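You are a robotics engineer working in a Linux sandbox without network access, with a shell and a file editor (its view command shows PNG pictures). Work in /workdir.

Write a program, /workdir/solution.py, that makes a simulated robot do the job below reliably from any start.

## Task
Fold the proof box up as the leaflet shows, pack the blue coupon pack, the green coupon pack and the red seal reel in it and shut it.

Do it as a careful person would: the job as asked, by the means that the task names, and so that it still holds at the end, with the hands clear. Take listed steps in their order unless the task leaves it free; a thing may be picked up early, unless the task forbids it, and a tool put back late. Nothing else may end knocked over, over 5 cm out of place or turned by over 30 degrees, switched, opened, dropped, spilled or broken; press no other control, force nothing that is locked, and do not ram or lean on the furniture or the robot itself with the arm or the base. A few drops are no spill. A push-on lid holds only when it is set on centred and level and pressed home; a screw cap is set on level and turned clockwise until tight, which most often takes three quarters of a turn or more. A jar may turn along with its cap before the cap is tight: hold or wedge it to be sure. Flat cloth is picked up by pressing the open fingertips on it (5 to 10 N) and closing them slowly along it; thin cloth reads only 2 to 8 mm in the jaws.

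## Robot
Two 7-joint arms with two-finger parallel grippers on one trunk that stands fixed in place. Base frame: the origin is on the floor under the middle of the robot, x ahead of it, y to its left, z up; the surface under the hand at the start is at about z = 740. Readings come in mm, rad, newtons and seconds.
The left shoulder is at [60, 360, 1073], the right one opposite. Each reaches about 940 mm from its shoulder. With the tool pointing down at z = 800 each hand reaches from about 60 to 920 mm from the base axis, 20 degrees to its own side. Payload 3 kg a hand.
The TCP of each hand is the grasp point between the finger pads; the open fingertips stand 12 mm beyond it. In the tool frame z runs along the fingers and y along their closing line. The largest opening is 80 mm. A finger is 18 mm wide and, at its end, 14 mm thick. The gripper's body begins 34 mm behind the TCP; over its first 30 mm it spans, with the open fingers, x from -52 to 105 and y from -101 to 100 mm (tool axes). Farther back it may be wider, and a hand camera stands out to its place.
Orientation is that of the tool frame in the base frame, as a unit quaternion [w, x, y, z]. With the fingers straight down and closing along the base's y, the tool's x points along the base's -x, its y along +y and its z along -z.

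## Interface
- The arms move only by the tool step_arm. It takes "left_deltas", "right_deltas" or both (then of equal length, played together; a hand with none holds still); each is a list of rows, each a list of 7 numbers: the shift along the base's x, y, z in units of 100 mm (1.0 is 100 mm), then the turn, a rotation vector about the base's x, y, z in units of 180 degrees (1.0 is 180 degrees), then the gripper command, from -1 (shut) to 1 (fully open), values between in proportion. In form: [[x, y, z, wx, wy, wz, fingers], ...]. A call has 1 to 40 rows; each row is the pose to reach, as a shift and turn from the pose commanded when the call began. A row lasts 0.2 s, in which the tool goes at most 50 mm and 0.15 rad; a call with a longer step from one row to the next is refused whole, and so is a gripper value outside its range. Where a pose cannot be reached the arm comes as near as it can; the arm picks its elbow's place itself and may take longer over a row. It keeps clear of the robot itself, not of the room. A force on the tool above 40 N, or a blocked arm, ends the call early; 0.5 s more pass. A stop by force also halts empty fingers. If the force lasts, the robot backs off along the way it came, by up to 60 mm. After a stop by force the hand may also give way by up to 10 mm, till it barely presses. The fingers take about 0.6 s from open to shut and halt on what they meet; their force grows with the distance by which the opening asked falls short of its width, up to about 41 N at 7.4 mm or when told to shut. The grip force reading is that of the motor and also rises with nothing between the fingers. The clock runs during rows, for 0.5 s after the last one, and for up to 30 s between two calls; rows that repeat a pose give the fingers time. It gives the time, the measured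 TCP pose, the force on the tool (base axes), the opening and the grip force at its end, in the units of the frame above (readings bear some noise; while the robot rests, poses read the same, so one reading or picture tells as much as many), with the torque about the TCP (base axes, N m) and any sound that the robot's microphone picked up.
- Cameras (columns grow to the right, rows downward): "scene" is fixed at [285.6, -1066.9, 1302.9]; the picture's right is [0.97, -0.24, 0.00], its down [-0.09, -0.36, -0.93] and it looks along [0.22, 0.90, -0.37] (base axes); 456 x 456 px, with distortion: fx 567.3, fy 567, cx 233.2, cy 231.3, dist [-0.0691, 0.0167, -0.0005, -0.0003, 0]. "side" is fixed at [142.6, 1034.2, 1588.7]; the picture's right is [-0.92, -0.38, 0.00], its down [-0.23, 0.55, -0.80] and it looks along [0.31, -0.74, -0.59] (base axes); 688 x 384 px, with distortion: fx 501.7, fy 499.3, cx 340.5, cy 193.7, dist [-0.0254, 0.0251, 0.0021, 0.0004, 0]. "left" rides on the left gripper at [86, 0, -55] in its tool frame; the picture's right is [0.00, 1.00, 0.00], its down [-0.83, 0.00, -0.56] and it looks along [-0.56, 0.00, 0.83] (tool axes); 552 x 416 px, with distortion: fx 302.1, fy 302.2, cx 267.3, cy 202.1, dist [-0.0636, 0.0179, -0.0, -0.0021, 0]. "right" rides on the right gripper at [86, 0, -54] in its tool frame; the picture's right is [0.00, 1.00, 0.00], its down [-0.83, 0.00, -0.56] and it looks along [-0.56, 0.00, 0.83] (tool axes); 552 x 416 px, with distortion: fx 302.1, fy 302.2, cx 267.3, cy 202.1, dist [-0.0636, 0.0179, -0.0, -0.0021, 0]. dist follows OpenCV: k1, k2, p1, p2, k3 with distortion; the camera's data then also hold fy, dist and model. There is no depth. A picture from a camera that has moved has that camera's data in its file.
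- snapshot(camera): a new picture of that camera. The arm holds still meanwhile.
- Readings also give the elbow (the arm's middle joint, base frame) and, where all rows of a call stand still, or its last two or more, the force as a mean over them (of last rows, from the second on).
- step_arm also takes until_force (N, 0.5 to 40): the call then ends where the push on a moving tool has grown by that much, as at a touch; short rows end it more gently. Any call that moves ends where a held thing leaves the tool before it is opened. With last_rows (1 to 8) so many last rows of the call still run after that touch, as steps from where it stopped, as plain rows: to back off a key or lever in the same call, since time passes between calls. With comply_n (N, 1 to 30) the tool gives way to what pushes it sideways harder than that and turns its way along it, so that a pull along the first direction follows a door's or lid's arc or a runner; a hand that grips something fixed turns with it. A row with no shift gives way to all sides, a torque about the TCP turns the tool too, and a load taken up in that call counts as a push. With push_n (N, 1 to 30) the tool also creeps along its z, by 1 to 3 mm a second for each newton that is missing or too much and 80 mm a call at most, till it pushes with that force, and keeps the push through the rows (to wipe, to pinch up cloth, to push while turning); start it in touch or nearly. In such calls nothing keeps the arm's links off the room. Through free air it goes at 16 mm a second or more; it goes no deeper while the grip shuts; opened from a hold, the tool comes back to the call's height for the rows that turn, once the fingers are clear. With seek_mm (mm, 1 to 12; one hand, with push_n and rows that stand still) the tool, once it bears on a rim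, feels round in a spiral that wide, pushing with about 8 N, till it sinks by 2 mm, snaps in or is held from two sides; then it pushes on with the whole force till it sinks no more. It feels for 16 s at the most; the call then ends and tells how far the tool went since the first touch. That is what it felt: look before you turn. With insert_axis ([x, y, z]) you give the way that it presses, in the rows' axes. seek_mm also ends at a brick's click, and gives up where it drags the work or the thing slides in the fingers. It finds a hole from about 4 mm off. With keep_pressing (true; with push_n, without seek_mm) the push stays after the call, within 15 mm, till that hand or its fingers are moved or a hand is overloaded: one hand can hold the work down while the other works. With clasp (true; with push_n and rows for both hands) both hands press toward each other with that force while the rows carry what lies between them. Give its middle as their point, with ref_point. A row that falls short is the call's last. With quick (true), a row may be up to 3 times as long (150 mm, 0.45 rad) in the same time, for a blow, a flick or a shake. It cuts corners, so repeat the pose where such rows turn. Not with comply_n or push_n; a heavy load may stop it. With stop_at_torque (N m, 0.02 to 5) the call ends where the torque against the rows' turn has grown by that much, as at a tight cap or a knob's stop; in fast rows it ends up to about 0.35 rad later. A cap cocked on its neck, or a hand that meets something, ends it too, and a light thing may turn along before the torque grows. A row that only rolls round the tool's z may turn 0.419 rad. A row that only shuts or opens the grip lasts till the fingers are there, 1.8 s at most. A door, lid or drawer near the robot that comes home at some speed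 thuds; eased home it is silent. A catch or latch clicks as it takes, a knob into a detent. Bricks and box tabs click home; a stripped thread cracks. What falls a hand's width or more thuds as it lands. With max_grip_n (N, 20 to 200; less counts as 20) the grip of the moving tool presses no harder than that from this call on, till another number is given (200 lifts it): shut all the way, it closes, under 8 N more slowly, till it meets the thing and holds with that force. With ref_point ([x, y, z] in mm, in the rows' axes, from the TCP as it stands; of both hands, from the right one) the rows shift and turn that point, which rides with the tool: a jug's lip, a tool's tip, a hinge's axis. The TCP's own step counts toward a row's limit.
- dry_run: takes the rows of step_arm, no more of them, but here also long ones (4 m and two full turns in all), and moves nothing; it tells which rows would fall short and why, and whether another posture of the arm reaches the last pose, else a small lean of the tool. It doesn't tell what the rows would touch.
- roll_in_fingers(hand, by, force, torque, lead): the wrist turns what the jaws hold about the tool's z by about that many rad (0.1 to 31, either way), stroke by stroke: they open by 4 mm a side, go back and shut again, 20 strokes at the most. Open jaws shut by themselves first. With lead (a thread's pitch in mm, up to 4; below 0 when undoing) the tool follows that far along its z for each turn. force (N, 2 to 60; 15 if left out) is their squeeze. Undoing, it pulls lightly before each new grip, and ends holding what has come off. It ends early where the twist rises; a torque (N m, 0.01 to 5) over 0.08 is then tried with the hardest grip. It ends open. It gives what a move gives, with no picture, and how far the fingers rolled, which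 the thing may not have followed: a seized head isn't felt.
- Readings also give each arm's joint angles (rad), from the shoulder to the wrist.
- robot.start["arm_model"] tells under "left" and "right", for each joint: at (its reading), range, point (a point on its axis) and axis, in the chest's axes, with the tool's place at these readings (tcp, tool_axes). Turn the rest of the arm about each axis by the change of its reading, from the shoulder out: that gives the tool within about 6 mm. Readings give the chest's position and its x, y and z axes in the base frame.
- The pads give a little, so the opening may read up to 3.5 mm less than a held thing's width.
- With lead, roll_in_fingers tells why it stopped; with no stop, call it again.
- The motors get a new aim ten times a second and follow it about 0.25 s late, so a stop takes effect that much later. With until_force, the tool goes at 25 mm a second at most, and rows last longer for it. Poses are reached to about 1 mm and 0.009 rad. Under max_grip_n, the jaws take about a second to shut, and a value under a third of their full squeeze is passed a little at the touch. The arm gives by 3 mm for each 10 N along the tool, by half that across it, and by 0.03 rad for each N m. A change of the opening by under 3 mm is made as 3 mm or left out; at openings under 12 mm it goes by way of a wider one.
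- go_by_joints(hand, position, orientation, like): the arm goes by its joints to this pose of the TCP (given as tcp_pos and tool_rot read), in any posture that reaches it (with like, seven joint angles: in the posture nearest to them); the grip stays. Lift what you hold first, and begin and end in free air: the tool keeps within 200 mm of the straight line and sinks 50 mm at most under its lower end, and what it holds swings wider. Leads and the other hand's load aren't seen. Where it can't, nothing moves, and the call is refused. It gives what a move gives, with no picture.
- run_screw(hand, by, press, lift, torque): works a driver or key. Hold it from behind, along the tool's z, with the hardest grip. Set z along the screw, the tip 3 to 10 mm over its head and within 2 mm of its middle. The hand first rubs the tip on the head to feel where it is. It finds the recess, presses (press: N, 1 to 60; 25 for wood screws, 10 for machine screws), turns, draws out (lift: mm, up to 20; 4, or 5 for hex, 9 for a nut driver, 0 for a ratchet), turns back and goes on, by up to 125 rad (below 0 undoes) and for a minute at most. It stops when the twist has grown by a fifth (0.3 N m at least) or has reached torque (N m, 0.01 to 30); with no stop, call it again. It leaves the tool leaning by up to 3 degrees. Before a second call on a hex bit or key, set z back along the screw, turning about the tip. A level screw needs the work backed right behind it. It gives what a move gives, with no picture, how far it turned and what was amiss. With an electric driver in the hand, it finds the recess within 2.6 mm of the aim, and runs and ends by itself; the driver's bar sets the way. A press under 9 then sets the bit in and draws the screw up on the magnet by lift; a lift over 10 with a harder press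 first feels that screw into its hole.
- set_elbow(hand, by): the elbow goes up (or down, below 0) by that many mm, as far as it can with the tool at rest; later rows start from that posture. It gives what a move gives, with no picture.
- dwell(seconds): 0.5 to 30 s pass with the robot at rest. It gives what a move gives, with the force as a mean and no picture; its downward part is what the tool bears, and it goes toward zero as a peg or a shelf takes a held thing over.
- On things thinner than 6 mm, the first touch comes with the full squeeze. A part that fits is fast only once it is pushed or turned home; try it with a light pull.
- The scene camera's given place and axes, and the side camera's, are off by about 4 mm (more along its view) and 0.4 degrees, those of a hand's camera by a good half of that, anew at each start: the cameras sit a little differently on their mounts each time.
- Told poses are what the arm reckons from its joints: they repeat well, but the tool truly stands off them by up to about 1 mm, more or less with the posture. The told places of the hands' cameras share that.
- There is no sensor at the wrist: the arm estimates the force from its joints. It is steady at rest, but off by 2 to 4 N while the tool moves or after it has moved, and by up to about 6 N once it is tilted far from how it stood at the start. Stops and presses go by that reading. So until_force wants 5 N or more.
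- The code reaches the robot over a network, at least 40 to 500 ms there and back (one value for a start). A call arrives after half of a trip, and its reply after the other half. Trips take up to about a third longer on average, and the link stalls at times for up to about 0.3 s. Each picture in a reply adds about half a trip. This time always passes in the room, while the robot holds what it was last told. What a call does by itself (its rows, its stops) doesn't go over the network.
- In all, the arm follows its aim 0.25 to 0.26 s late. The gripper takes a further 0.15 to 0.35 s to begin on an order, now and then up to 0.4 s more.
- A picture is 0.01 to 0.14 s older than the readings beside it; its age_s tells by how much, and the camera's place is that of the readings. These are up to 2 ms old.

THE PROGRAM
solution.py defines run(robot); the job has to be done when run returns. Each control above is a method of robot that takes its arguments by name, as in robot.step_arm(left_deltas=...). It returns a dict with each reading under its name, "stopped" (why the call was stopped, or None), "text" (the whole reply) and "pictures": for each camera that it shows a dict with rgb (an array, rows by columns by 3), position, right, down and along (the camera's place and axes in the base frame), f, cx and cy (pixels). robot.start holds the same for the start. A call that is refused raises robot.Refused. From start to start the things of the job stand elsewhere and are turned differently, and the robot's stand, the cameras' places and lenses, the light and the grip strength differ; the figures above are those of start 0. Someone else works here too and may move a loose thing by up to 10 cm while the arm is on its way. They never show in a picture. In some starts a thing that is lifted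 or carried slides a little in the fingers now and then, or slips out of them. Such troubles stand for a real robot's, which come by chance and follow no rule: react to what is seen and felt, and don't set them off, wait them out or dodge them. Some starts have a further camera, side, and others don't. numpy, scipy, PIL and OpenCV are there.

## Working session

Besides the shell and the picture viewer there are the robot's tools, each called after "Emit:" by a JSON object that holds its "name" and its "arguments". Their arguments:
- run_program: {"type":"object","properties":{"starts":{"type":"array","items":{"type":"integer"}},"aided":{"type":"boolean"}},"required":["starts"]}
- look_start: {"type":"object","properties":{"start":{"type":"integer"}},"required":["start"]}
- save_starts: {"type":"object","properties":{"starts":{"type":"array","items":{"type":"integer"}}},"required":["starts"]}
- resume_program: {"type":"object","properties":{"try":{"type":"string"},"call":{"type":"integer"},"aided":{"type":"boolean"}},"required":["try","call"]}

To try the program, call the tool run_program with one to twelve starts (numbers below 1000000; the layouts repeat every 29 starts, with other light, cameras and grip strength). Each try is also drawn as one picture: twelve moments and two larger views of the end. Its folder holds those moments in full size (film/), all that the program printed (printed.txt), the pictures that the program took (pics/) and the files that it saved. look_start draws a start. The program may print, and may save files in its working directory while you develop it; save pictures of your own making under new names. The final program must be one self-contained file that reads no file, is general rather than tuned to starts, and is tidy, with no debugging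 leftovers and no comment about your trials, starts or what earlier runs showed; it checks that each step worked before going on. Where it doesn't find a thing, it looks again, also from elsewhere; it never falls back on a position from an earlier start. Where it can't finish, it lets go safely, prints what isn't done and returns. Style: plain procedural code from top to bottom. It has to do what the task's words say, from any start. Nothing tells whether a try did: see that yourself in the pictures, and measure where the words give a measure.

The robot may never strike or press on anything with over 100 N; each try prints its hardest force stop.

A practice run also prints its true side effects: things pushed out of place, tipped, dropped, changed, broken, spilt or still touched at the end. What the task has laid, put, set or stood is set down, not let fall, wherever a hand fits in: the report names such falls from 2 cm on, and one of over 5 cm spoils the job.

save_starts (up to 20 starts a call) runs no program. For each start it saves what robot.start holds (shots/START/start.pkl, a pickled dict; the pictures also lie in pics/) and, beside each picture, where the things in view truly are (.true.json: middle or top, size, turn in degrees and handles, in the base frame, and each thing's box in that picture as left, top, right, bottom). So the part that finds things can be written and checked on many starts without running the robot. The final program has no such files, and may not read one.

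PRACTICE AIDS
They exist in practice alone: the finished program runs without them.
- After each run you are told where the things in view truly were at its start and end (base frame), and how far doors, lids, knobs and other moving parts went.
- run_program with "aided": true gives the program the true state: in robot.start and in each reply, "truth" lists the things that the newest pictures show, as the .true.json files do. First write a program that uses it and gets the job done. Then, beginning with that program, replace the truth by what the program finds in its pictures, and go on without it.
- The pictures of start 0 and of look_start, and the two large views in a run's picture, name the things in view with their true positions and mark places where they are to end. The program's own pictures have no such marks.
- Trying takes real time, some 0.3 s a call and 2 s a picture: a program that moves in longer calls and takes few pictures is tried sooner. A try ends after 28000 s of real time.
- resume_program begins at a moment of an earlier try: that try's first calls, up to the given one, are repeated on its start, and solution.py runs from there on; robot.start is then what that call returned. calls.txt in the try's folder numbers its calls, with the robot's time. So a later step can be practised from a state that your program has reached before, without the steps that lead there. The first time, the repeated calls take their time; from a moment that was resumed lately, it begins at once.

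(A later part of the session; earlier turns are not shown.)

```bash
cd /workdir
ls runs/143_start241/pics | grep png | tr '\n' ' '; echo; sed -n 105,313p src/p3_steps.py; python3 dev/m.py 6 0.55 143:f0,f11; cp dev/a.png dev/b.png
```

```text
000_left.png 000_right.png 000_scene.png 000_side.png 003_left.png 004_right.png 007_left.png 008_right.png 010_left.png 011_right.png 013_left.png 014_right.png 018_left.png 021_left.png 035_left.png 037_right.png 040_left.png 041_right.png 044_left.png 045_right.png 047_left.png 048_right.png 052_left.png 054_left.png 070_right.png 072_right.png 097_left.png 098_right.png 101_left.png 102_right.png 104_left.png 105_right.png 107_left.png 108_right.png 112_left.png 113_right.png 139_left.png 140_right.png 177_left.png 178_right.png 209_left.png 210_right.png 257_left.png 258_right.png 286_left.png 287_right.png 297_left.png 298_right.png 325_left.png 326_right.png 349_left.png 350_right.png 352_left.png 353_right.png 366_left.png 367_right.png 399_left.png 400_right.png 429_left.png 430_right.png 460_left.png 461_right.png 463_left.png 464_right.png 466_left.png 467_right.png 471_left.png 474_left.png 489_left.png 493_left.png 494_right.png 496_left.png 497_right.png 501_left.png 503_left.png 515_left.png 519_left.png 520_right.png 522_left.png 523_right.png 527_right.png 529_right.png 541_left.png 542_right.png 544_left.png 545_right.png 548_left.png 549_right.png 551_left.png 552_right.png 554_left.png 555_right.png 558_right.png 566_left.png 567_right.png 569_left.png 570_right.png 573_left.png 574_right.png 576_left.png 577_right.png 579_left.png 580_right.png 583_right.png 590_left.png 591_right.png 593_left.png 594_right.png 597_left.png 598_right.png 600_left.png 601_right.png 603_left.png 604_right.png 607_right.png 615_left.png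 616_right.png 618_left.png 619_right.png 622_left.png 623_right.png 625_left.png 626_right.png 628_left.png 629_right.png 632_right.png 639_left.png 640_right.png 642_left.png 643_right.png 646_left.png 647_right.png 649_left.png 650_right.png 652_left.png 653_right.png 657_right.png 664_left.png 665_right.png 667_left.png 668_right.png 671_left.png 672_right.png 674_left.png 675_right.png 677_left.png 678_right.png 681_right.png 688_left.png 689_right.png 691_left.png 692_right.png 695_left.png 696_right.png 698_left.png 699_right.png 701_left.png 702_right.png 705_right.png 713_left.png 714_right.png 
def find_item_anew(name):
    place = search_item(survey(), name)
    if place is None:
        raise Trouble(f"the {name} was not found")
    S.places[name] = place


def sight_item(view, name):
    """The middle of the item's colour, its size and the direction across that, seen from straight above; or None."""
    span = np.arange(-130, 130, 1.0)
    points = grid(span + S.places[name][0], span + S.places[name][1], ITEM_HEIGHT)
    colour = np.nan_to_num(from_above([view], points, lambda v: colour_of(v, name)))
    patch = np.uint8(colour > 0.5)
    for operation, size in ((cv2.MORPH_CLOSE, 3), (cv2.MORPH_OPEN, 7), (cv2.MORPH_CLOSE, 15)):
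        patch = cv2.morphologyEx(patch, operation, np.ones((size, size), np.uint8))
    contours = cv2.findContours(patch, cv2.RETR_EXTERNAL, cv2.CHAIN_APPROX_NONE)[0]
    contours = [contour for contour in contours if 700 < cv2.contourArea(cv2.convexHull(contour)) < 4000]
    if not contours:
        return None
    (j, i), (along, across), angle = cv2.minAreaRect(max(contours, key=cv2.contourArea))
    return points[0, 0, :2] + (i, j), max(along, across), 90 - angle - (90 if along > across else 0)


# ---------------------------------------------------------------- handling the items

def stand_by(hand):
    """Takes a hand out of the other one's way."""
    go(hand, on_table((430, 440 if hand == LEFT else -440, 250), tool(180), 80))


def sight_closely(hand, name):
    """Looks at the item from above until the camera is right over it. Gives its width and the direction of its length."""
    for _ in range(3):
        heading = 0 if np.linalg.norm(from_shoulder(hand, S.places[name])) > 540 else 180
        go(hand, *[viewpoint((*S.places[name], 210), heading, 34)] * 2)
        found = sight_item(look(hand), name)
        if found is None:
            break
        off = np.linalg.norm(found[0] - S.places[name])
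        S.places[name] = found[0]
        if off < 12:
            return found[1:]
    S.lost.add(name)
    raise Trouble(f"the {name} is not where it was")


def near_box(name, margin=70):
    return np.all(abs(to_box((*S.places[name], 0))[:2] - (0, 105)) < (90 + margin, 195 + margin))


def propped_up(hand, name):
    """A last, slanting look at the item. It shows whether it has moved, and how high up it leans on the box."""
    view = look(hand)
    found = sight_item(view, name)
    if found is not None:
        seems, should = found[0] - view.position[:2], S.places[name] - view.position[:2]
        nearer = np.clip(1 - should @ seems / (seems @ seems), 0, 0.35 * near_box(name))
        if np.linalg.norm(seems * (1 - nearer) - should) < 20:
            return max(0, nearer * (view.position[2] - ITEM_HEIGHT) - 8)
    raise Trouble(f"the {name} has moved")


def toward_room(name):
    """The direction, in the box frame, that leads an item away from the standing card beside it."""
    place = to_box((*S.places[name], 0))
    if near_box(name, 0):
        away = (0, 190 * (place[1] > 85), 0) - place
    else:
        away = place - np.clip(place, (-80, -80, 0), (80, 290, 0))
    return away / np.linalg.norm(away)


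def draw_clear(hand, name, axes):
    """Slides an item that has fallen against the card away from it, with the fingertips on its top."""
    rise(hand, 85)
    go(hand, *[on_table((*S.places[name], 85), axes, 0)] * 3)
    if touch(hand, on_table((*S.places[name], 15), axes, 0), step=4):
        if hand == LEFT:
            hold(RIGHT, 0, -85, 270, 270, 40, top=51)
        else:
            hold(LEFT, 0, 280, 90, 90, 20)
        go(hand, shifted(hand, toward_room(name) * 35), step=3, push_n=6)
        S.places[name] = from_box(tip(hand))[:2]


def lay_flat(hand, name, axes):
    """Tips over a pack that has fallen on its edge."""
    across = axes[:2, 0] * np.sign(axes[:, 0] @ turn(UP, S.box[2]) @ toward_room(name))
    go(hand, *[on_table((*S.places[name] - 26 * across, height), axes, 0) for height in (110, 70, 70)])
    go(hand, *[on_table((*S.places[name] + way * across, 42), axes, 0) for way in (-26, 15)], until_force=12, step=5)
    rise(hand, 110)


def pick(name):
    """Grips the item and gives the hand that holds it."""
    if name in S.lost:
        find_item_anew(name)
        S.lost.remove(name)
    hand, item = LEFT if S.places[name][1] > 0 else RIGHT, ITEMS[name]
    lift_hands()
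    stand_by(other(hand))
    size, length_along = sight_closely(hand, name)
    least = 65 if hand == LEFT else 115
    heading = 180 if "reel" in name else (length_along - least) % 180 + least
    x, y = from_shoulder(hand, S.places[name])
    lean = np.interp(np.hypot(x, y), [260, 335, 770, 860], [15, 0, 0, -25])
    axes = tool(heading, np.degrees(np.arctan2(y, x)), lean)
    if size < 42:
        lay_flat(hand, name, axes)
        raise Trouble(f"the {name} did not lie flat")
    cramped = near_box(name) and box_height() > 15
    width, low = item.width + (9 if cramped else 22), 6 + CARD * near_box(name, 10) + 30 * abs(axes[2, 1])

    def over(height, width):
        return on_table((*S.places[name], height), axes, width)

    go(hand, over(110, 80), *[over(low + (75 if cramped else 55), 80)] * 2)
    low += propped_up(hand, name)
    go(hand, *[over(low + height, width) for height in ((60, 55, 50) if cramped else (40, 30, 22))])
    blocked = touch(hand, over(low, width), push=12, step=5)
    if not blocked:
        go(hand, *[over(low, 0)] * 4, max_grip_n=30)
    if blocked or abs(opening(hand) - item.width + 1) > 4:
        grip(hand, width, max_grip_n=200)
        if cramped:
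            draw_clear(hand, name, axes)
        raise Trouble(f"the fingers did not get round the {name}")
    S.held = (hand, name, axes, low)
    return hand


def carry_to(hand, pose):
    """Where the straight way would brush past something at the back of the table, keeps nearer to the robot."""
    ends, free = (S.aim[hand], pose), clearance()
    room = [free.flat[distance_from(point[:2]).argmin()] for point in np.linspace(ends[0][0], pose[0], 20)]
    if min(room) < min(160, room[0] - 5, room[-1] - 5):
        for position, axes, width in ends:
            go(hand, (np.minimum(position, (S.goal[0] + 30, np.inf, np.inf)), axes, width), step=30)
    go(hand, pose, pose, step=30)


def set_down(place, axes, floor, carry):
    """Carries the held item with its underside `carry` above the table and sets it down."""
    hand, name, _, low = S.held
    go(hand, shifted(hand, UP * (carry + low - tip(hand)[2])), step=25)
    carry_to(hand, on_table((*place, carry + low), axes, 0))
    if opening(hand) < ITEMS[name].width - 6:
        raise Trouble(f"the {name} slipped out")
    go(hand, on_table((*place, min(carry, floor + 52) + low), axes, 0), step=15)
    touch(hand, on_table((*place, floor + 2), axes, 0), step=4)
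    S.places[name], S.held = np.array(place), None
    grip(hand, ITEMS[name].width + 7, max_grip_n=200)
    go(hand, shifted(hand, UP * 110), step=25)


def box_height():
    return max((PRISMS[name] @ rotation.T + shift)[:, 2].max() for name, (rotation, shift) in fold_up(S.box, S.angles).items())


def pack(name):
    """Sets an item on its seat in the tray and notes how far off it has come to lie, as a share of its play."""
    S.off_seat.pop(name, None)
    locate()
    hand = pick(name)
    over_lid = to_box((*S.places[name], 0))[1] > 90
    set_down(from_box((*ITEMS[name].seat, 0))[:2], tool(180 + S.box[2]), CARD, box_height() + 18 if over_lid else 68)
    _, length_along = sight_closely(hand, name)
    locate()
    askew = 0 if "reel" in name else abs((length_along - S.box[2] + 90) % 180 - 90)
    S.off_seat[name] = max(*abs(to_box((*S.places[name], 0))[:2] - ITEMS[name].seat) / ITEMS[name].play, askew / 7.5)


# ---------------------------------------------------------------- laying the blank out

WORK_Y = -114


def work_pose():
    """Where the blank is to lie: square to the robot, with room for the hands on both long sides."""
    beyond = S.clutter[:, (YS > WORK_Y - 130) & (YS < WORK_Y + 340)].any(1) & (XS > S.edge + 150)
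    farthest = XS[beyond].min(initial=900) - 200
    return np.array([max(min(max(500, S.edge + 160), farthest, 570), S.edge + 110, 400), WORK_Y, 0])


def room_around_work():
    """Each cell's distance from all that the blank and the hands will pass over."""
    way = [footprint(S.box + (S.goal - S.box) * t, 145, -195, 340) for t in np.linspace(0, 1, 9)]
    return np.min(way + [footprint(S.goal, 165, -235, 365)], axis=0)


def in_the_way(name):
    return room_around_work().flat[distance_from(S.places[name]).argmin()] < ITEMS[name].radius


def park(name):
    """Sets an item aside at the nearest place that is roomy, or else as roomy as can be."""
    radius, place = ITEMS[name].radius, S.places[name]
    margins = [clearance() - 25, room_around_work() - 20]
    margins += [distance_from(S.places[neighbour]) - ITEMS[neighbour].radius - 10 for neighbour in ITEMS.keys() - {name}]
    in_reach = ((XS > max(S.edge + radius + 15, 300)) & (XS < 790))[:, None] & (YS * place[1] > 0) & (abs(YS) < 560)
    room = np.where(in_reach, np.minimum(np.min(margins, axis=0) - radius, 0), -np.inf)
    if room.max() < -35:
        raise Trouble(f"there is no free place for the {name}")
    i, j = np.unravel_index((distance_from(place) - 30 * room).argmin(), room.shape)
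    hand = pick(name)
    set_down((XS[i], YS[j]), tool(180 if room[i, j] < 0 else heading_of(hand, S.aim[hand][1])), 0, 30)
    stand_by(hand)


(660, 2112, 3) 18
```

View /workdir/dev/b.png

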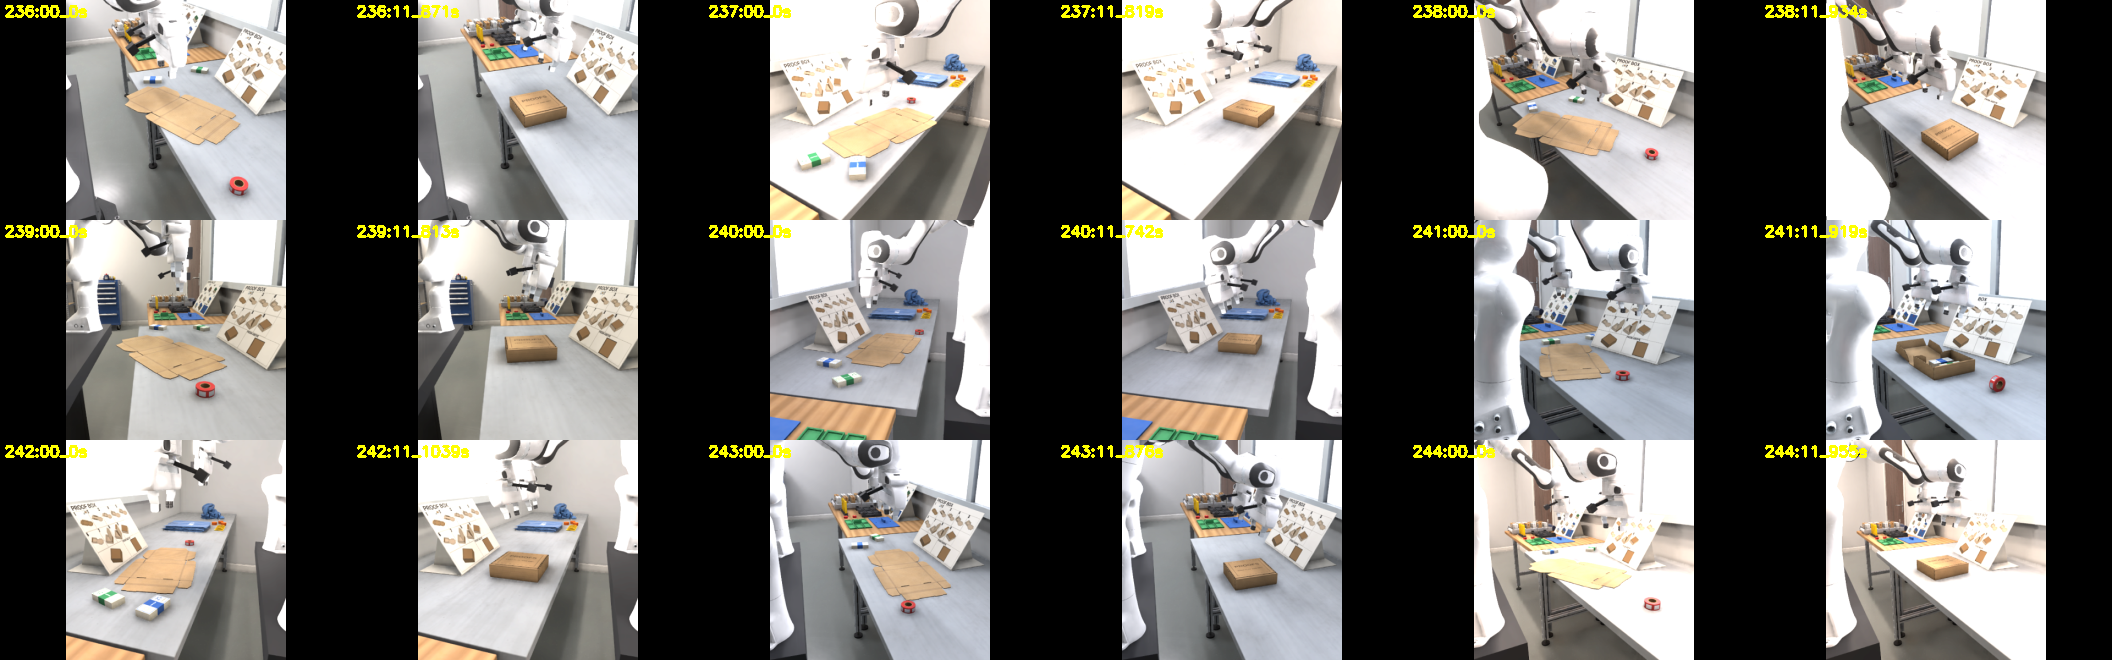

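```bash
cd /workdir; python3 dev/m.py 4 0.9 143_241:c527,c529,c542,c545,c552,c555,c558,c583; sed -n '1,60p' src/p2_vision.py; grep -n "ITEMS\b" src/p1_motion.py src/p2_vision.py; sed -n '/^def colour_of/,$p' src/p2_vision.py
```

```text
(748, 1988, 3) 8


# ---------------------------------------------------------------- the blank

CARD = 3.0


def both(outline):
    """An outline that is symmetric about the box's Y axis, from its half at X > 0."""
    return outline + [(-x, y) for x, y in reversed(outline)]


def panels_of_blank():
    """name: (parent, point on the crease, direction away from the crease, convex outline when flat)"""
    panels = {
        "bottom": (None, (0, 0), 0, both([(91.5, -86.5), (91.5, 86.5)])),
        "front wall": ("bottom", (0, -86.5), 270, both([(91.5, -134.5), (91.5, -86.5)])),
        "wall top": ("front wall", (0, -134.5), 270, both([(88, -141.3), (88, -134.5)])),
        "inner wall": ("wall top", (0, -141.3), 270, both([(85.5, -187.3), (88.3, -141.3)])),
        "back wall": ("bottom", (0, 86.5), 90, both([(91.5, 86.5), (91.5, 134.5)])),
        "lid": ("back wall", (0, 134.5), 90, both([(87, 134.5), (87, 297.7)])),
        "flap": ("lid", (0, 297.7), 90, both([(82, 297.7), (70, 336.5)])),
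    }
    for name, sign in (("near", -1), ("far", 1)):
        out = 90 - 90 * sign
        half = {
            "side": ("bottom", (91.5, 0), out, [(91.5, -83), (139.5, -83), (139.5, 83), (91.5, 83)]),
            "front ear": (name + " side", (115, -83), 270,
                          [(94, -83), (94, -143), (127, -143), (137.5, -125), (137.5, -83)]),
            "back ear": (name + " side", (115, 83), 90,
                         [(94, 83), (94, 137.3), (127, 137.3), (137.5, 121), (137.5, 83)]),
            "wing": ("lid", (87, 0), out,
                     [(87, 138), (102, 147), (115, 161.5), (124, 179), (127, 192), (127, 275), (87, 290.5)]),
            "tab": ("inner wall", (0, -186.5), 270, [(31, -186.5), (34, -190.3), (66, -190.3), (69, -186.5)]),
        }
        for part, (parent, (x, y), away, outline) in half.items():
            panels[f"{name} {part}"] = (parent, (sign * x, y), away, [(sign * u, v) for u, v in outline])
    return panels


PANELS = panels_of_blank()
PRISMS = {name: np.array([(x, y, z) for z in (0, CARD) for x, y in panel[3]], float) for name, panel in PANELS.items()}


def fold_up(box, angles):
    """For each panel the rotation and shift from the flat blank to where it is in the work frame."""
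    placed = {"bottom": (turn(UP, box[2]), np.array([box[0], box[1], 0.0]))}
    for name, (parent, (x, y), away, _) in PANELS.items():
        if parent:
            rotation, shift = placed[parent]
            crease = np.array([x, y, CARD / 2])
            bent = rotation @ turn(toward(away - 90), angles[name]) if angles[name] else rotation
            placed[name] = (bent, shift + rotation @ crease - bent @ crease)
    return placed


# ---------------------------------------------------------------- pictures

def view_from(shot, camera, hand_pose):
    view = SimpleNamespace(camera=camera, rgb=np.asarray(shot["rgb"], np.float32),
src/p2_vision.py:285:ITEMS = {"blue coupon pack": SimpleNamespace(channel=2, width=48, radius=54, seat=(15, 41), play=(7, 7.5)),
src/p2_vision.py:297:    return np.clip((lead[ITEMS[name].channel] - 0.15) / 0.3, 0, 1)
src/p2_vision.py:349:        taken &= distance_from(place) > ITEMS[name].radius + 25
def colour_of(view, name):
    """How far each pixel has the item's colour, from 0 to 1."""
    red, green, blue = np.moveaxis(view.log, -1, 0)
    lead = (red - green - 0.2, np.minimum(green - red, 3 * (green - blue)), np.minimum(blue - red, 2 * (blue - green)))
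    return np.clip((lead[ITEMS[name].channel] - 0.15) / 0.3, 0, 1)


def warmth(view):
    return view.log[..., 0] - view.log[..., 2]


def search_item(views, name):
    """The item's rough place: a patch of its colour and size that is not part of something larger."""
    points = grid(XS, YS, ITEM_HEIGHT)
    maps = np.nan_to_num([from_above([view], points, lambda v: colour_of(v, name)) for view in views])
    grey = abs(from_above(views, points, warmth)) < 0.1
    joined = cv2.morphologyEx(np.uint8(maps.max(0) > 0.6), cv2.MORPH_CLOSE, np.ones((5, 5), np.uint8))
    count, labels, stats, _ = cv2.connectedComponentsWithStats(joined)
    best = (0, None)
    for label in range(1, count):
        area = stats[label, cv2.CC_STAT_AREA] * CELL ** 2
        if 400 < area < 6500 and label not in labels[[0, -1]] and label not in labels[:, [0, -1]]:
            weight = maps.sum(0) * (labels == label)
            middle = (points[..., :2] * weight[..., None]).sum((0, 1)) / weight.sum()
            ring = abs(np.linalg.norm(points[..., :2] - middle, axis=-1) - 75) < 15
            surround = max(grey[ring].mean(), float(np.all(abs(to_box([*middle, 0])[:2] - (0, 110)) < (130, 230))))
            best = max(best, (surround * min(area, 1500), middle), key=lambda found: found[0])
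    return best[1] if best[0] > 200 else None


def table_edge(views):
    """How far ahead the table begins: where the pictures brighten along their whole width, from floor to top."""
    xs = np.arange(210, 560, 2.0)
    points = grid(xs, YS[abs(YS) < 480], 0)
    light = np.hstack([from_above([view], points, lambda v: np.where(v.card > 0.3, np.nan, v.log[..., 2])) for view in views])
    step = np.ma.median(np.ma.masked_invalid(light[8:] - light[:-8]), axis=1).filled(0)
    if step.max() < 0.15:
        raise Trouble("the table's edge was not found")
    return xs[step.argmax() + 4]


def footprint(box, x_half, y_from, y_to):
    """Each cell's distance from a rectangle in the box frame."""
    x, y, _ = np.moveaxis(to_box(grid(XS, YS, 0), box), -1, 0)
    return np.hypot(np.maximum(abs(x) - x_half, 0), np.maximum(np.maximum(y_from - y, y - y_to), 0))


def distance_from(place):
    return np.linalg.norm(grid(XS, YS, 0)[..., :2] - place, axis=-1)


def clutter(views):
    """The cells of the table that are taken up by things that have no part in the job."""
    taken = ~(abs(from_above(views, grid(XS, YS, 0), warmth)) < 0.1)
    taken &= (footprint(S.box, 140, -191, 337) > 10) & (XS[:, None] > S.edge + 10)
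    for name, place in S.places.items():
        taken &= distance_from(place) > ITEMS[name].radius + 25
    return cv2.morphologyEx(np.uint8(taken), cv2.MORPH_OPEN, np.ones((5, 5), np.uint8)) > 0


def clearance():
    """Each cell's distance from the things that have no part in the job."""
    return cv2.distanceTransform(np.uint8(~S.clutter), cv2.DIST_L2, 5) * CELL
```

View /workdir/dev/a.png

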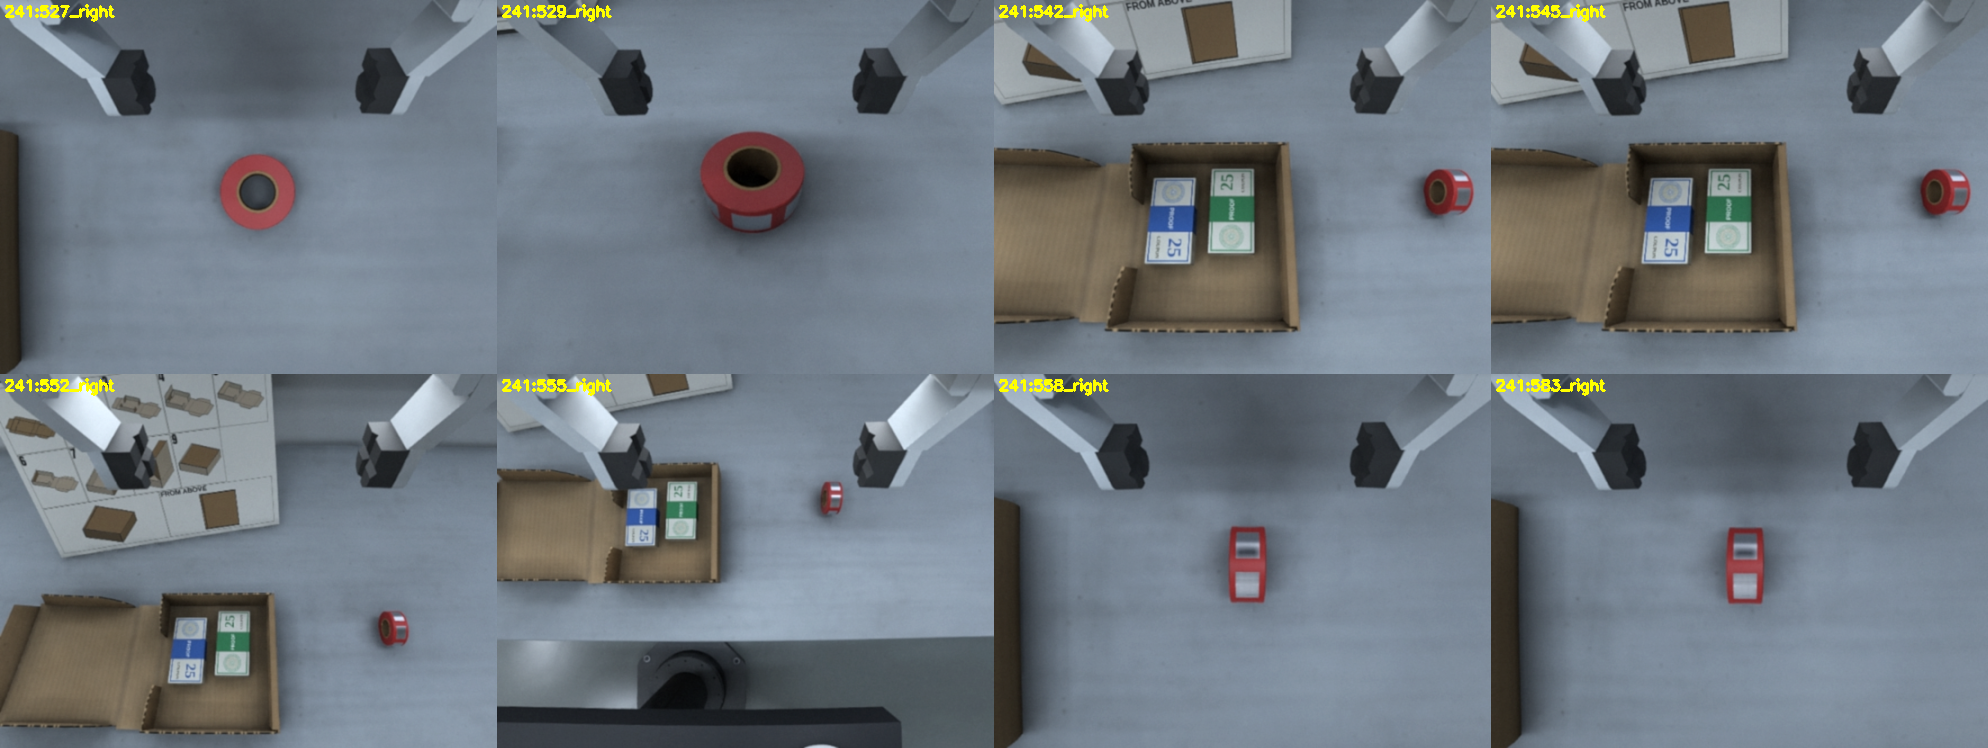

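```bash
cd /workdir; cat build.sh; for f in t1 t2 t3 t4; do echo "--- $f"; cat src/$f.py; done; echo; cat src/dbg.py
```

```text
#!/bin/sh
cd /workdir
if [ "$1" = final ]; then cat src/p1_motion.py src/p2_vision.py src/p3_steps.py src/p4_run.py > solution.py
else cat src/p1_motion.py src/p2_vision.py src/p3_steps.py src/p4_run.py src/dbg.py src/$1.py > solution.py; fi
python3 -m py_compile solution.py; python3 -m pyflakes solution.py 2>/dev/null | grep -v 'redefinition\|multiple' | head
--- t1
def run(robot):
    begin(robot)
    for x,y,z,lean in ((400,200,450,28),(380,340,430,5)):
        move({LEFT:[viewpoint((x,y,z),180,lean)]*2,RIGHT:[viewpoint((x,-y,z),180,lean)]*2})
        for h in (LEFT,RIGHT): S.robot.snapshot(camera=h)
    for w in (0,26,46,60):
        grip(LEFT,w); S.robot.snapshot(camera=LEFT)
--- t2
def run(robot):
    begin(robot); _job()
--- t3
CASES={}
def run(robot):
    run_,call=open('/workdir/case.txt').read().split()[:2]
    _resume(robot,run_,int(call))
    S.unsure = [[dict(zip(FRONT, (wall, *bends))) for wall in (12, 30, 50, 70, 90)
                 for bends in ((5, 0), (30, 10), (50, 25), (55, 55), (90, 90))]]
    S.troubled=False
    locate()
    _trace(RIGHT,LEFT,['catch_front','squeeze_front','push_front_over'],scene=False)
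    print('RESULT',persist(latched, roll_front, tries=1),_state())
--- t4
def dry(ways):
    n=max(map(len,ways.values()))
    r=S.robot.r.dry_run(**{h+'_deltas':[row_for(h,p) for p in w+w[-1:]*(n-len(w))] for h,w in ways.items()})
    return r['text']
def run(robot):
    begin(robot)
    go(LEFT,viewpoint((330,450,210),180,34))
    first=True
    for lean in (0,6,12):
      for d in (230,250,270,290,310):
        for az in (0,22):
            p=np.array([60,360,0])+toward(az)*d; res=[]
            for h in range(-30,271,30):
                ax=tool(h,az,lean); mid=tool((180+h)/2)
                t=dry({LEFT:[on_table(p+UP*150,mid,80),on_table(p+UP*110,ax,80),on_table(p+UP*61,ax,80),on_table(p+UP*30,ax,80),on_table(p+UP*6,ax,80)]})
                mm=re.findall(r'row (\d+): ([^;]*); short by ([\d.]+)',t)
                if first and mm: print(t); first=False
                res.append(f"{h}:"+(f"{max(float(c) for a,b,c in mm):.0f}{'b' if 'body' in mm[-1][1] else mm[-1][1][6]}" if mm else ('ok' if 'short' not in t else '?')))
            print(lean,d,az,*res)
    print(t)


# ---------------------------------------------------------------- DEBUG (not part of the final file)
import pickle, traceback, sys
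np.set_printoptions(suppress=True, precision=1, linewidth=150)
D = SimpleNamespace(T={}, n=0, log=[], seen=set(), calls=0, elbows=False)
import builtins
def print(*a):
    with open('dbg.txt','a') as f: builtins.print(*a,file=f)
    if str(a[0]).startswith(('RESULT','ABORTED')): builtins.print(*a)
def _caller():
    names=[f.name for f in traceback.extract_stack() if f.filename==__file__ and not f.name.startswith('_') and f.name not in('run','move','go','touch','step_arm','snapshot','dwell','<module>','<lambda>','<listcomp>','<dictcomp>','attempt','call','look','look_with_both','overlook','faulty')]
    return '/'.join(names[-3:])
def elbow_swing(hand):
    shoulder = np.array(S.robot.start["arm_model"][arm(hand)]["point"][0]) + S.reply["chest position"]
    reach = np.cross(np.array(S.reply[arm(hand) + "_tcp_pos"]) - shoulder, UP)
    return abs((S.reply[arm(hand) + "_elbow"] - shoulder) @ reach) / np.linalg.norm(reach)
class _Proxy:
    def __init__(s, robot): s.r=robot; s.start=dict(robot.start); s.start.setdefault('arm_model',{'left':{'point':[[60,360,0]]},'right':{'point':[[60,-360,0]]}}); s.Refused=robot.Refused; s._note(robot.start)
    def _note(s, r):
        if r.get('truth'):
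            D.seen=set()
            for t in r['truth']:
                n=t['name'].replace('proof box ',''); D.T[n]=t; D.seen.add(n)
    def __getattr__(s, name):
        def call(**kw):
            r=getattr(s.r,name)(**kw); s._note(r); D.calls+=1
            if name=='snapshot':
                D.n+=1
                pic={k:v for k,v in r['pictures'][kw['camera']].items() if k!='rgb'}
                D.log.append(dict(call=D.calls,cam=kw['camera'],pic=pic,truth=r.get('truth'),who=_caller(),mirror=S.mirror[1],box=np.array(S.box),angles=dict(getattr(S,'angles',{})),
                                  reply={k:v for k,v in S.reply.items() if k not in('pictures','truth','text','arm_model')}))
                pickle.dump(D.log,open('log.pkl','wb'))
            elif name=='step_arm':
                extra=[l for l in r['text'].split('\n') if not l.startswith(('time','left_','right_','chest','stopped','left joints','right joints','stops so far','truth'))]
                bad='out of reach' in r['text'] or (r['stopped'] and 'as much' not in r['stopped'])
                if bad or any('thud' in l or 'click' in l for l in extra):
                    print(f"  #{D.calls} [{r['time']:.0f}] {_caller()}", (r['stopped'] or '')[:100], *[l[:160] for l in extra], *[(h[0],np.array(r[h+'_tcp_pos']).round().tolist(),r[h+'_force']) for h in ('left','right') if h+'_deltas' in kw])
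            if name=='go_by_joints': print(f'  #{D.calls} go_by_joints',kw['hand'],r['stopped'] or '')
            if D.elbows and name!='snapshot' and name!='dry_run' and 'left_elbow' in r:
                S.reply=r
                for h in (LEFT,RIGHT):
                    e=elbow_swing(h)
                    if abs(e-D.sw.get(h,0))>70: print(f'  #{D.calls} {_caller()} {name} {h} elbow swing {e:.0f}',r[arm(h)+'_joint angles']); D.sw[h]=e
            return r
        return call
_PIV={'right side':(91.5,0),'left side':(-91.5,0),'front wall':(0,-86.5),'back wall':(0,86.5)}
def _truebox():
    T={n:D.T[n] for n in D.seen}; m=S.mirror[1]
    P=[(0,0)] if 'proof box' in T else []; Q=[T['proof box']['centre'][:2]] if P else []
    for n in _PIV:
        if n in T: P.append(_PIV[n]); Q.append(T[n]['pivot'][:2])
    if 'lid' in T and abs(T.get('back wall',{'now':9})['now'])<3: P.append((0,134.5)); Q.append(T['lid']['pivot'][:2])
    if 'lid flap' in T and abs(T['lid flap']['pivot'][2]-741.5)<8: P.append((0,297.7)); Q.append(T['lid flap']['pivot'][:2])
    if len(P)<3: return None
    P=np.array(P,float)@[1,1j]; Q=np.array(Q,float)@[1,1j]
    e=np.sum((Q-Q.mean())*np.conj(P-P.mean())); e/=abs(e); o=Q.mean()-e*P.mean(); yaw=np.degrees(np.angle(e))
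    if m<0: yaw=(180-yaw+180)%360-180
    return np.array([o.real,o.imag*m,yaw])
def _state():
    return ' '.join((''.join(x[0] for x in k.split()) if k!='lid' else k)+'=%d'%round(t['now']) for k,t in sorted(D.T.items()) if 'now' in t and k in D.seen and abs(t['now'])>0.6)
_begin=begin
def begin(robot):
    P=_Proxy(robot)
    if 'left_tcp_pos' not in P.start: P.start.update({k:v for k,v in robot.dwell(seconds=0.5).items() if k!='pictures'}); D.calls+=1
    _begin(P)
_locate=locate
def locate():
    try: v=_locate()
    finally:
        t=_truebox(); ab=lambda k:(''.join(x[0] for x in k.split()) if k not in('lid','flap') else k)
        tr={k:x for k,x in (y.split('=') for y in _state().split())}; new=' '.join(f'{k}={x}' for k,x in tr.items() if abs(int(x)-int(D.tr.get(k,0)))>1); D.tr.update(tr)
        print(f'#{D.calls} {_caller().replace("/locate","").replace("do_the_job/","").replace("persist/","")}:',S.box,'err',(S.box-t) if t is not None else '','|',' '.join('%s=%d'%(ab(k),round(a)) for k,a in S.angles.items() if a and k not in S.fixed),'| TRUE',new)
        D.states[D.calls]=pickle.loads(pickle.dumps({k:v for k,v in vars(S).items() if k not in('robot','reply')})); pickle.dump(D.states,open('states.pkl','wb'))
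    return v
D.states={}; D.sw={}; D.tr={}
_sight_closely=sight_closely
def sight_closely(hand,name):
    R=_sight_closely(hand,name); r=R[1]; t=D.T.get(name)
    print(f'  #{D.calls} sight {name[:4]}',S.places[name],round(r),'size',round(R[0]),'err',(S.places[name]-np.array(t['centre'][:2])*S.mirror[:2],round(t['centre'][2]),round((r-t['yaw']*S.mirror[1]+90)%180-90) if 'yaw' in t else '') if t else '')
    return R
_let_go=let_go
def let_go():
    e=sys.exc_info()[1]
    print('  TROUBLE',D.calls,[(f.name,f.lineno) for f in traceback.extract_tb(e.__traceback__)][1:] if e else ''); S.robot.r.snapshot(camera='scene'); D.calls+=1
    D.troubles+=1
    if D.troubles>D.max_troubles: raise SystemExit
    _let_go()
D.troubles=0; D.max_troubles=9
_take_stock=take_stock
def take_stock():
    _take_stock(); print('stock: goal',S.goal,'edge',S.edge,{k[:4]:v.round().tolist() for k,v in S.places.items()})
def _resume(robot,run,call,**more):
    global take_stock,in_the_way
    D.calls=call; begin(robot); st=pickle.load(open(f'/workdir/runs/{run}/states.pkl','rb'))[call]; vars(S).update(st); vars(S).update(more)
    take_stock=lambda:None
    if S.calibrated: in_the_way=lambda n:False
def _peek(h,tag=''):
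    look(h); print('  peek',D.calls,tag,_truebox(),_state(),'tilt',D.T.get('proof box',{}).get('tilt'),force(LEFT),force(RIGHT))
def _fine(h,tag=''):
    look(h); T=D.T; print('  fine',D.calls,tag,' '.join('%s=%.1f'%(''.join(x[0] for x in k.split()),t['now']) for k,t in sorted(T.items()) if 'now' in t and k in D.seen and abs(t['now'])>3),'| tip',tip(other(h)),'w',opening(other(h)),S.reply[arm(other(h))+'_grip_force'],force(other(h)),'clicks',S.clicks)
def _leaf():
    L=[np.array([*t['centre'][:2],t['yaw']]) for e in D.log for t in e.get('truth') or [] if t['name']=='leaflet']
    return L[-1]-L[0] if L else None
def _job():
    try:
        r=do_the_job(); lift_hands(200); S.robot.snapshot(camera='scene'); survey(); print('RESULT',r,'leaflet moved',_leaf())
    except SystemExit: print('ABORTED')
def _trace(hand,eye,names,scene=False):
    """peek after each move of `hand` made inside the named functions"""
    global move
    inner=move
    def traced(ways,**kw):
        r=inner(ways,**kw)
        st=[f for f in traceback.extract_stack() if f.name in names]
        if st and list(ways)==[hand] and sum(f.name=='traced' for f in traceback.extract_stack())==1:
            _fine(eye,f'L{st[-1].lineno} {"STOP" if r else ""}')
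            if scene: S.robot.r.snapshot(camera='scene'); D.calls+=1
        return r
    move=traced
def _lidtrace(names):
    global move
    inner=move
    def traced(ways,**kw):
        try: r=inner(ways,**kw)
        finally:
            st=[f for f in traceback.extract_stack() if f.name in names]
            if st and sum(f.name=='traced' for f in traceback.extract_stack())==1 and not any(f.name in('start_lid','hold_tray','locate') for f in traceback.extract_stack()):
                S.robot.snapshot(camera='scene'); T=D.T; m=S.mirror
                g=lambda n:(round(T[n]['now'],1) if n in D.seen else None)
                pv=lambda n:(to_box((np.array(T[n]['pivot'])-UP*740)*m)[1:] if n in D.seen else None)
                print(f'  {D.calls} L{st[-1].lineno}',list(ways)[0][0],'bw',_bw(),'lid',g('lid'),'lf',g('lid flap'),'ears',g('left back ear'),g('right back ear'),'tilt',T.get('proof box',{}).get('tilt'),'fwY',pv('front wall'),'flaphinge',pv('lid flap'),'L',tip(LEFT,(-9,0,12))[1:],force(LEFT)[1:],'R',tip(RIGHT,(-9,0,12))[1:],force(RIGHT)[1:])
        return r
    move=traced
def _bw():
    """back wall angle from the truth, also where the wall itself is not in view"""
    T=D.T
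    if 'back wall' in D.seen: return round(T['back wall']['now'],1)
    if 'lid' in D.seen: return round(float(np.degrees(np.arcsin(np.clip((T['lid']['pivot'][2]-741.5)/48,-1,1)))))
_back_wall_seen=back_wall_seen
def back_wall_seen():
    r=_back_wall_seen(); print(f'  #{D.calls} back_wall_seen',r,'true',_bw(),D.T['lid']['now']); D.checks+=1; return 0 if D.checks==D.force_fallback else r
D.force_fallback=0; D.checks=0
def _drop(name,x,y,heading,tries=4):
    """carries the item over a point of the box frame, lets it fall and runs the recovery"""
    D.max_troubles=999
    locate(); hand=pick(name); h=box_height()+24
    go(hand,shifted(hand,UP*(h-tip(hand)[2])),step=25)
    go(hand,*[on_box((x,y,h),tool(heading),0)]*2,step=30)
    S.held=None; grip(hand,ITEMS[name].width+6,max_grip_n=200); S.lost.add(name); S.off_seat.pop(name,None)
    _let_go(); S.troubled=True
    overlook(); t=D.T[name]
    print(f'DROP {name[:4]} at {x,y,heading} -> pic {D.n}',to_box((np.array(t['centre'])-UP*740)*S.mirror),{k:t[k] for k in('yaw','tilt') if k in t})
    ok=persist(lambda: S.off_seat.get(name, np.inf) < 1, pack, name, squarely=False,tries=tries); t=D.T[name]
    print('DROPPED',ok,to_box((np.array(t['centre'])-UP*740)*S.mirror),{k:t[k] for k in('yaw','tilt') if k in t},_state())
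    return ok
_propped_up=propped_up
def propped_up(hand,name):
    r=_propped_up(hand,name)
    if r: print('  propped',round(r),D.T[name]['centre'][2]-740 if name in D.T else '')
    return r
```

```bash
cd /workdir; cat src/p1_motion.py; sed -n 56,110p src/p2_vision.py
```

```text
"""Folds the proof box from its flat blank, packs the coupon packs and the reel in it and shuts it.

Work frame: the base frame, moved up to the table top and mirrored if need be so that the
blank's lid lies to the left. Box frame: origin in the middle of the box's bottom, Y toward
the lid, X away from the robot. Lengths are in mm, angles in degrees, forces in newtons.
A pose is (TCP position, tool axes, opening) in the work frame.
"""
import re
from contextlib import suppress
from types import SimpleNamespace

import cv2
import numpy as np
from scipy.optimize import least_squares
from scipy.spatial.transform import Rotation

TABLE_Z = 740.0
UP = np.array([0.0, 0.0, 1.0])
LEFT, RIGHT = "left", "right"
TIP = (0, 0, 12)
CAMERA = (86, 0, -55)
EASY_POSTURE = [0.2, 0.15, 0.2, 2.1, 0.1, 1.1, 0.4]

S = SimpleNamespace()


class Trouble(Exception):
    """A step did not go as it should."""


# ---------------------------------------------------------------- frames

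def toward(angle):
    return np.array([np.cos(np.radians(angle)), np.sin(np.radians(angle)), 0.0])


def turn(axis, angle):
    return Rotation.from_rotvec(np.asarray(axis, float) * np.radians(angle)).as_matrix()


def cos_sin(angle):
    return np.cos(np.radians(angle)), np.sin(np.radians(angle))


def tool(heading, lean_to=0, lean=0):
    """Fingers down, camera toward `heading`, the hand's body leaning toward `lean_to`."""
    x = toward(heading)
    return turn(toward(lean_to + 90), lean) @ np.column_stack([x, np.cross(-UP, x), -UP])


def on_table(point, axes, width, at=TIP):
    """The pose that puts the tool's point `at` on a point of the work frame."""
    return np.asarray(point, float) - axes @ np.asarray(at, float), axes, width


def from_box(points, box=None):
    x, y, yaw = S.box if box is None else box
    return np.asarray(points, float) @ turn(UP, yaw).T + [x, y, 0]


def to_box(points, box=None):
    x, y, yaw = S.box if box is None else box
    return (np.asarray(points, float) - [x, y, 0]) @ turn(UP, yaw)


def on_box(point, axes, width, at=TIP):
    """As on_table, with the point and the axes given in the box frame."""
    return on_table(from_box(point), turn(UP, S.box[2]) @ axes, width, at)


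def arm(hand):
    """The real arm behind a hand of the work frame."""
    return hand if S.mirror[1] > 0 else other(hand)


def measured(hand):
    w, x, y, z = S.reply[arm(hand) + "_tool_rot"]
    axes = Rotation.from_quat([x, y, z, w]).as_matrix() * np.outer(S.mirror, S.mirror)
    return (np.array(S.reply[arm(hand) + "_tcp_pos"]) - UP * TABLE_Z) * S.mirror, axes


def force(hand):
    return np.array(S.reply[arm(hand) + "_force"]) * S.mirror


def opening(hand):
    return S.reply[arm(hand) + "_width"]


def tip(hand, at=TIP):
    """Where a point of the tool is, in the box frame."""
    position, axes = measured(hand)
    return to_box(position + axes @ np.asarray(at, float))


def resync(hand):
    S.aim[hand] = (*measured(hand), S.aim[hand][2])


def shifted(hand, shift=(0, 0, 0), width=None):
    """The hand's present aim, shifted along the box's axes."""
    position, axes, now = S.aim[hand]
    return position + turn(UP, S.box[2]) @ np.asarray(shift, float), axes, now if width is None else width


def set_mirror(sign):
    widths = {arm(hand): S.aim[hand][2] for hand in S.aim}
    S.mirror = np.array([1.0, sign, 1.0])
    S.aim = {hand: (*measured(hand), widths[arm(hand)]) for hand in S.aim}


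# ---------------------------------------------------------------- moves

def rows_along(ways, step, swing):
    """Cuts each hand's way into rows, so that the hands pass their waypoints together."""
    count = max(len(way) for way in ways.values())
    ways = {hand: [S.aim[hand]] + way + way[-1:] * (count - len(way)) for hand, way in ways.items()}
    rows = {hand: [] for hand in ways}
    for i in range(count):
        turns = {hand: Rotation.from_matrix(way[i + 1][1] @ way[i][1].T).as_rotvec() for hand, way in ways.items()}
        parts = max(max(np.linalg.norm(way[i + 1][0] - way[i][0]) / step, np.linalg.norm(turns[hand]) / swing)
                    for hand, way in ways.items())
        parts = max(1, int(np.ceil(parts - 1e-6)))
        for hand, way in ways.items():
            (p0, axes, w0), (p1, _, w1) = way[i], way[i + 1]
            for t in np.arange(1, parts + 1) / parts:
                turned = Rotation.from_rotvec(turns[hand] * t).as_matrix() @ axes
                rows[hand].append((p0 + (p1 - p0) * t, turned, w0 + (w1 - w0) * t))
    return rows


def row_for(hand, pose):
    position, axes, width = pose
    spin = Rotation.from_matrix(axes @ S.aim[hand][1].T).as_rotvec() * S.mirror * S.mirror[1]
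    grip = np.clip(width / 40 - 1, -1, 1)
    return [float(v) for v in (*((position - S.aim[hand][0]) * S.mirror / 100), *(spin / np.pi), grip)]


def heading_of(hand, axes):
    """Where the camera points, counted so that the wrist can turn from any one value to another."""
    least = -61 if hand == LEFT else 61
    return (np.degrees(np.arctan2(axes[1, 0], axes[0, 0])) - least) % 360 + least


def move(ways, step=40, swing=0.14, **options):
    """Plays the ways of one or both hands. Tells whether a touch that was asked for ended it."""
    for hand, way in ways.items():
        now, then = heading_of(hand, S.aim[hand][1]), heading_of(hand, way[0][1])
        if abs(then - now) > 150:
            go(hand, (S.aim[hand][0], tool((now + then) / 2), S.aim[hand][2]))
    rows = rows_along(ways, step, swing)
    for first in range(0, max(map(len, rows.values())), 40):
        part = {hand: poses[first:first + 40] for hand, poses in rows.items()}
        deltas = {arm(hand) + "_deltas": [row_for(hand, pose) for pose in poses] for hand, poses in part.items()}
        try:
            S.reply = S.robot.step_arm(**deltas, **options)
        except S.robot.Refused as refusal:
            raise Trouble(f"a move was refused: {refusal}")
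        stopped, short = S.reply["stopped"], "out of reach" in S.reply["text"]
        S.clicks += S.reply["text"].count("click")
        for hand, poses in part.items():
            S.aim[hand] = poses[-1]
            if stopped or short or "push_n" in options:
                resync(hand)
        if stopped and "as much as was asked" in stopped:
            return True
        if stopped and "left the tool" in stopped and not S.held:  # card that was squeezed has given way
            at = first + int((re.findall(r"row (\d+)", stopped) or [len(part[hand])])[0])
            return at < len(rows[hand]) and move({hand: poses[at:] for hand, poses in rows.items()}, step, swing, **options)
        if stopped or short:
            raise Trouble(stopped or "a pose is out of reach")
    return False


def go(hand, *poses, **options):
    return move({hand: list(poses)}, **options)


def touch(hand, pose, push=6, step=1.5):
    return go(hand, pose, until_force=push, step=step)


def wait(seconds):
    S.reply = S.robot.dwell(seconds=seconds)


def grip(hand, width, **options):
    go(hand, *[shifted(hand, width=width)] * 3, **options)


def press(hand):
    """Bears down on what the hand touches, and keeps doing so while the other hand works."""
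    go(hand, *[shifted(hand)] * 3, push_n=22, keep_pressing=True, insert_axis=[0, 0, -1])


def let_up(hand):
    """Ends a press. A stop by force ends it just as well."""
    with suppress(Trouble):
        go(hand, shifted(hand, UP * 17), step=5)
    resync(hand)


def rise(hand, height):
    go(hand, shifted(hand, UP * max(0, height - tip(hand)[2])))


def straighten_arms():
    """An arm that has wound itself up would swing its elbow into the other one's way."""
    for hand in (LEFT, RIGHT):
        side = arm(hand)
        joints = S.reply[side + "_joint angles"]
        if abs(joints[0] - joints[2]) > 0.6:
            try:
                S.reply = S.robot.go_by_joints(hand=side, position=S.reply[side + "_tcp_pos"],
                                               orientation=S.reply[side + "_tool_rot"], like=EASY_POSTURE)
            except S.robot.Refused:
                with suppress(S.robot.Refused):
                    S.reply = S.robot.set_elbow(hand=side, by=250)
            resync(hand)


def viewpoint(point, heading, lean, width=80):
    """The pose with the hand's camera at a point; at a lean of 34 it looks straight down."""
    return on_table(point, tool(heading, heading + 180, lean), width, CAMERA)


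def from_shoulder(hand, place):
    return np.asarray(place)[..., :2] - (60, 360 if hand == LEFT else -360)


def other(hand):
    return RIGHT if hand == LEFT else LEFT

# ---------------------------------------------------------------- pictures

def view_from(shot, camera, hand_pose):
    view = SimpleNamespace(camera=camera, rgb=np.asarray(shot["rgb"], np.float32),
                           position=(np.array(shot["position"]) - UP * TABLE_Z) * S.mirror,
                           axes=np.array([shot["right"], shot["down"], shot["along"]]) * S.mirror,
                           focal=np.array([shot["f"], shot.get("fy", shot["f"])]),
                           centre=np.array([shot["cx"], shot["cy"]]), lens=shot.get("dist", [0] * 5))
    position, axes, width = hand_pose
    view.clear = np.ones(view.rgb.shape[:2], np.uint8)
    for sign in (-1, 1):
        finger = [(x, sign * (width / 2 + y), z) for x, y, z in
                  ((10, -1, 12), (10, 15, 12), (-10, -1, 12), (-10, -1, -8), (-18, 8, -36), (12, 16, -8), (12, 38, -30))]
        corners = pixels(view, position + np.array(finger) @ axes.T)
        cv2.fillConvexPoly(view.clear, cv2.convexHull(np.int32(corners)), 0)
    view.clear = cv2.erode(view.clear, np.ones((15, 15), np.uint8))
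    return view


def look(hand):
    camera = arm(hand)
    view = view_from(S.robot.snapshot(camera=camera)["pictures"][camera], camera, (*measured(hand), opening(hand)))
    if camera not in S.grey:
        S.grey[camera] = commonest_tint(view)
    return coloured(view)


def commonest_tint(view):
    """The tint of the bare table, which is grey, in this camera."""
    rgb = cv2.blur(view.rgb, (5, 5))[view.clear > 0] + 2
    tints = np.log(rgb[:, [0, 2]] / rgb[:, [1]])
    counts = np.histogram2d(*tints.T, bins=61, range=[[-0.305, 0.305]] * 2)[0]
    red, blue = np.unravel_index(cv2.GaussianBlur(counts, (0, 0), 1.5).argmax(), counts.shape)
    return np.exp(np.array([red - 30, 0, blue - 30], np.float32) / 100)


def coloured(view):
    """Adds the colours as logarithms, free of the camera's tint, and how far each pixel is brown card."""
    view.log = np.log(cv2.GaussianBlur(view.rgb, (0, 0), 0.7) / S.grey[view.camera] + 2)
    red, green, blue = np.moveaxis(view.log, -1, 0)
    view.card = np.clip((red - blue - 0.12) / 0.3, 0, 1) * (red - green < 0.55)
    return view


def pinhole(view, points, mount=None):
    """Where points of the work frame fall in the camera, at unit depth."""
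    mount = S.mount[view.camera] if mount is None else mount
    seen = (np.asarray(points, float) - view.position) @ view.axes.T
    seen = seen + mount[:3] + np.cross(np.radians(mount[3:]), seen)
    return seen[..., :2] / np.maximum(seen[..., 2:], 1.0)


def through_lens(view, flat):
    k1, k2, p1, p2, k3 = view.lens
```

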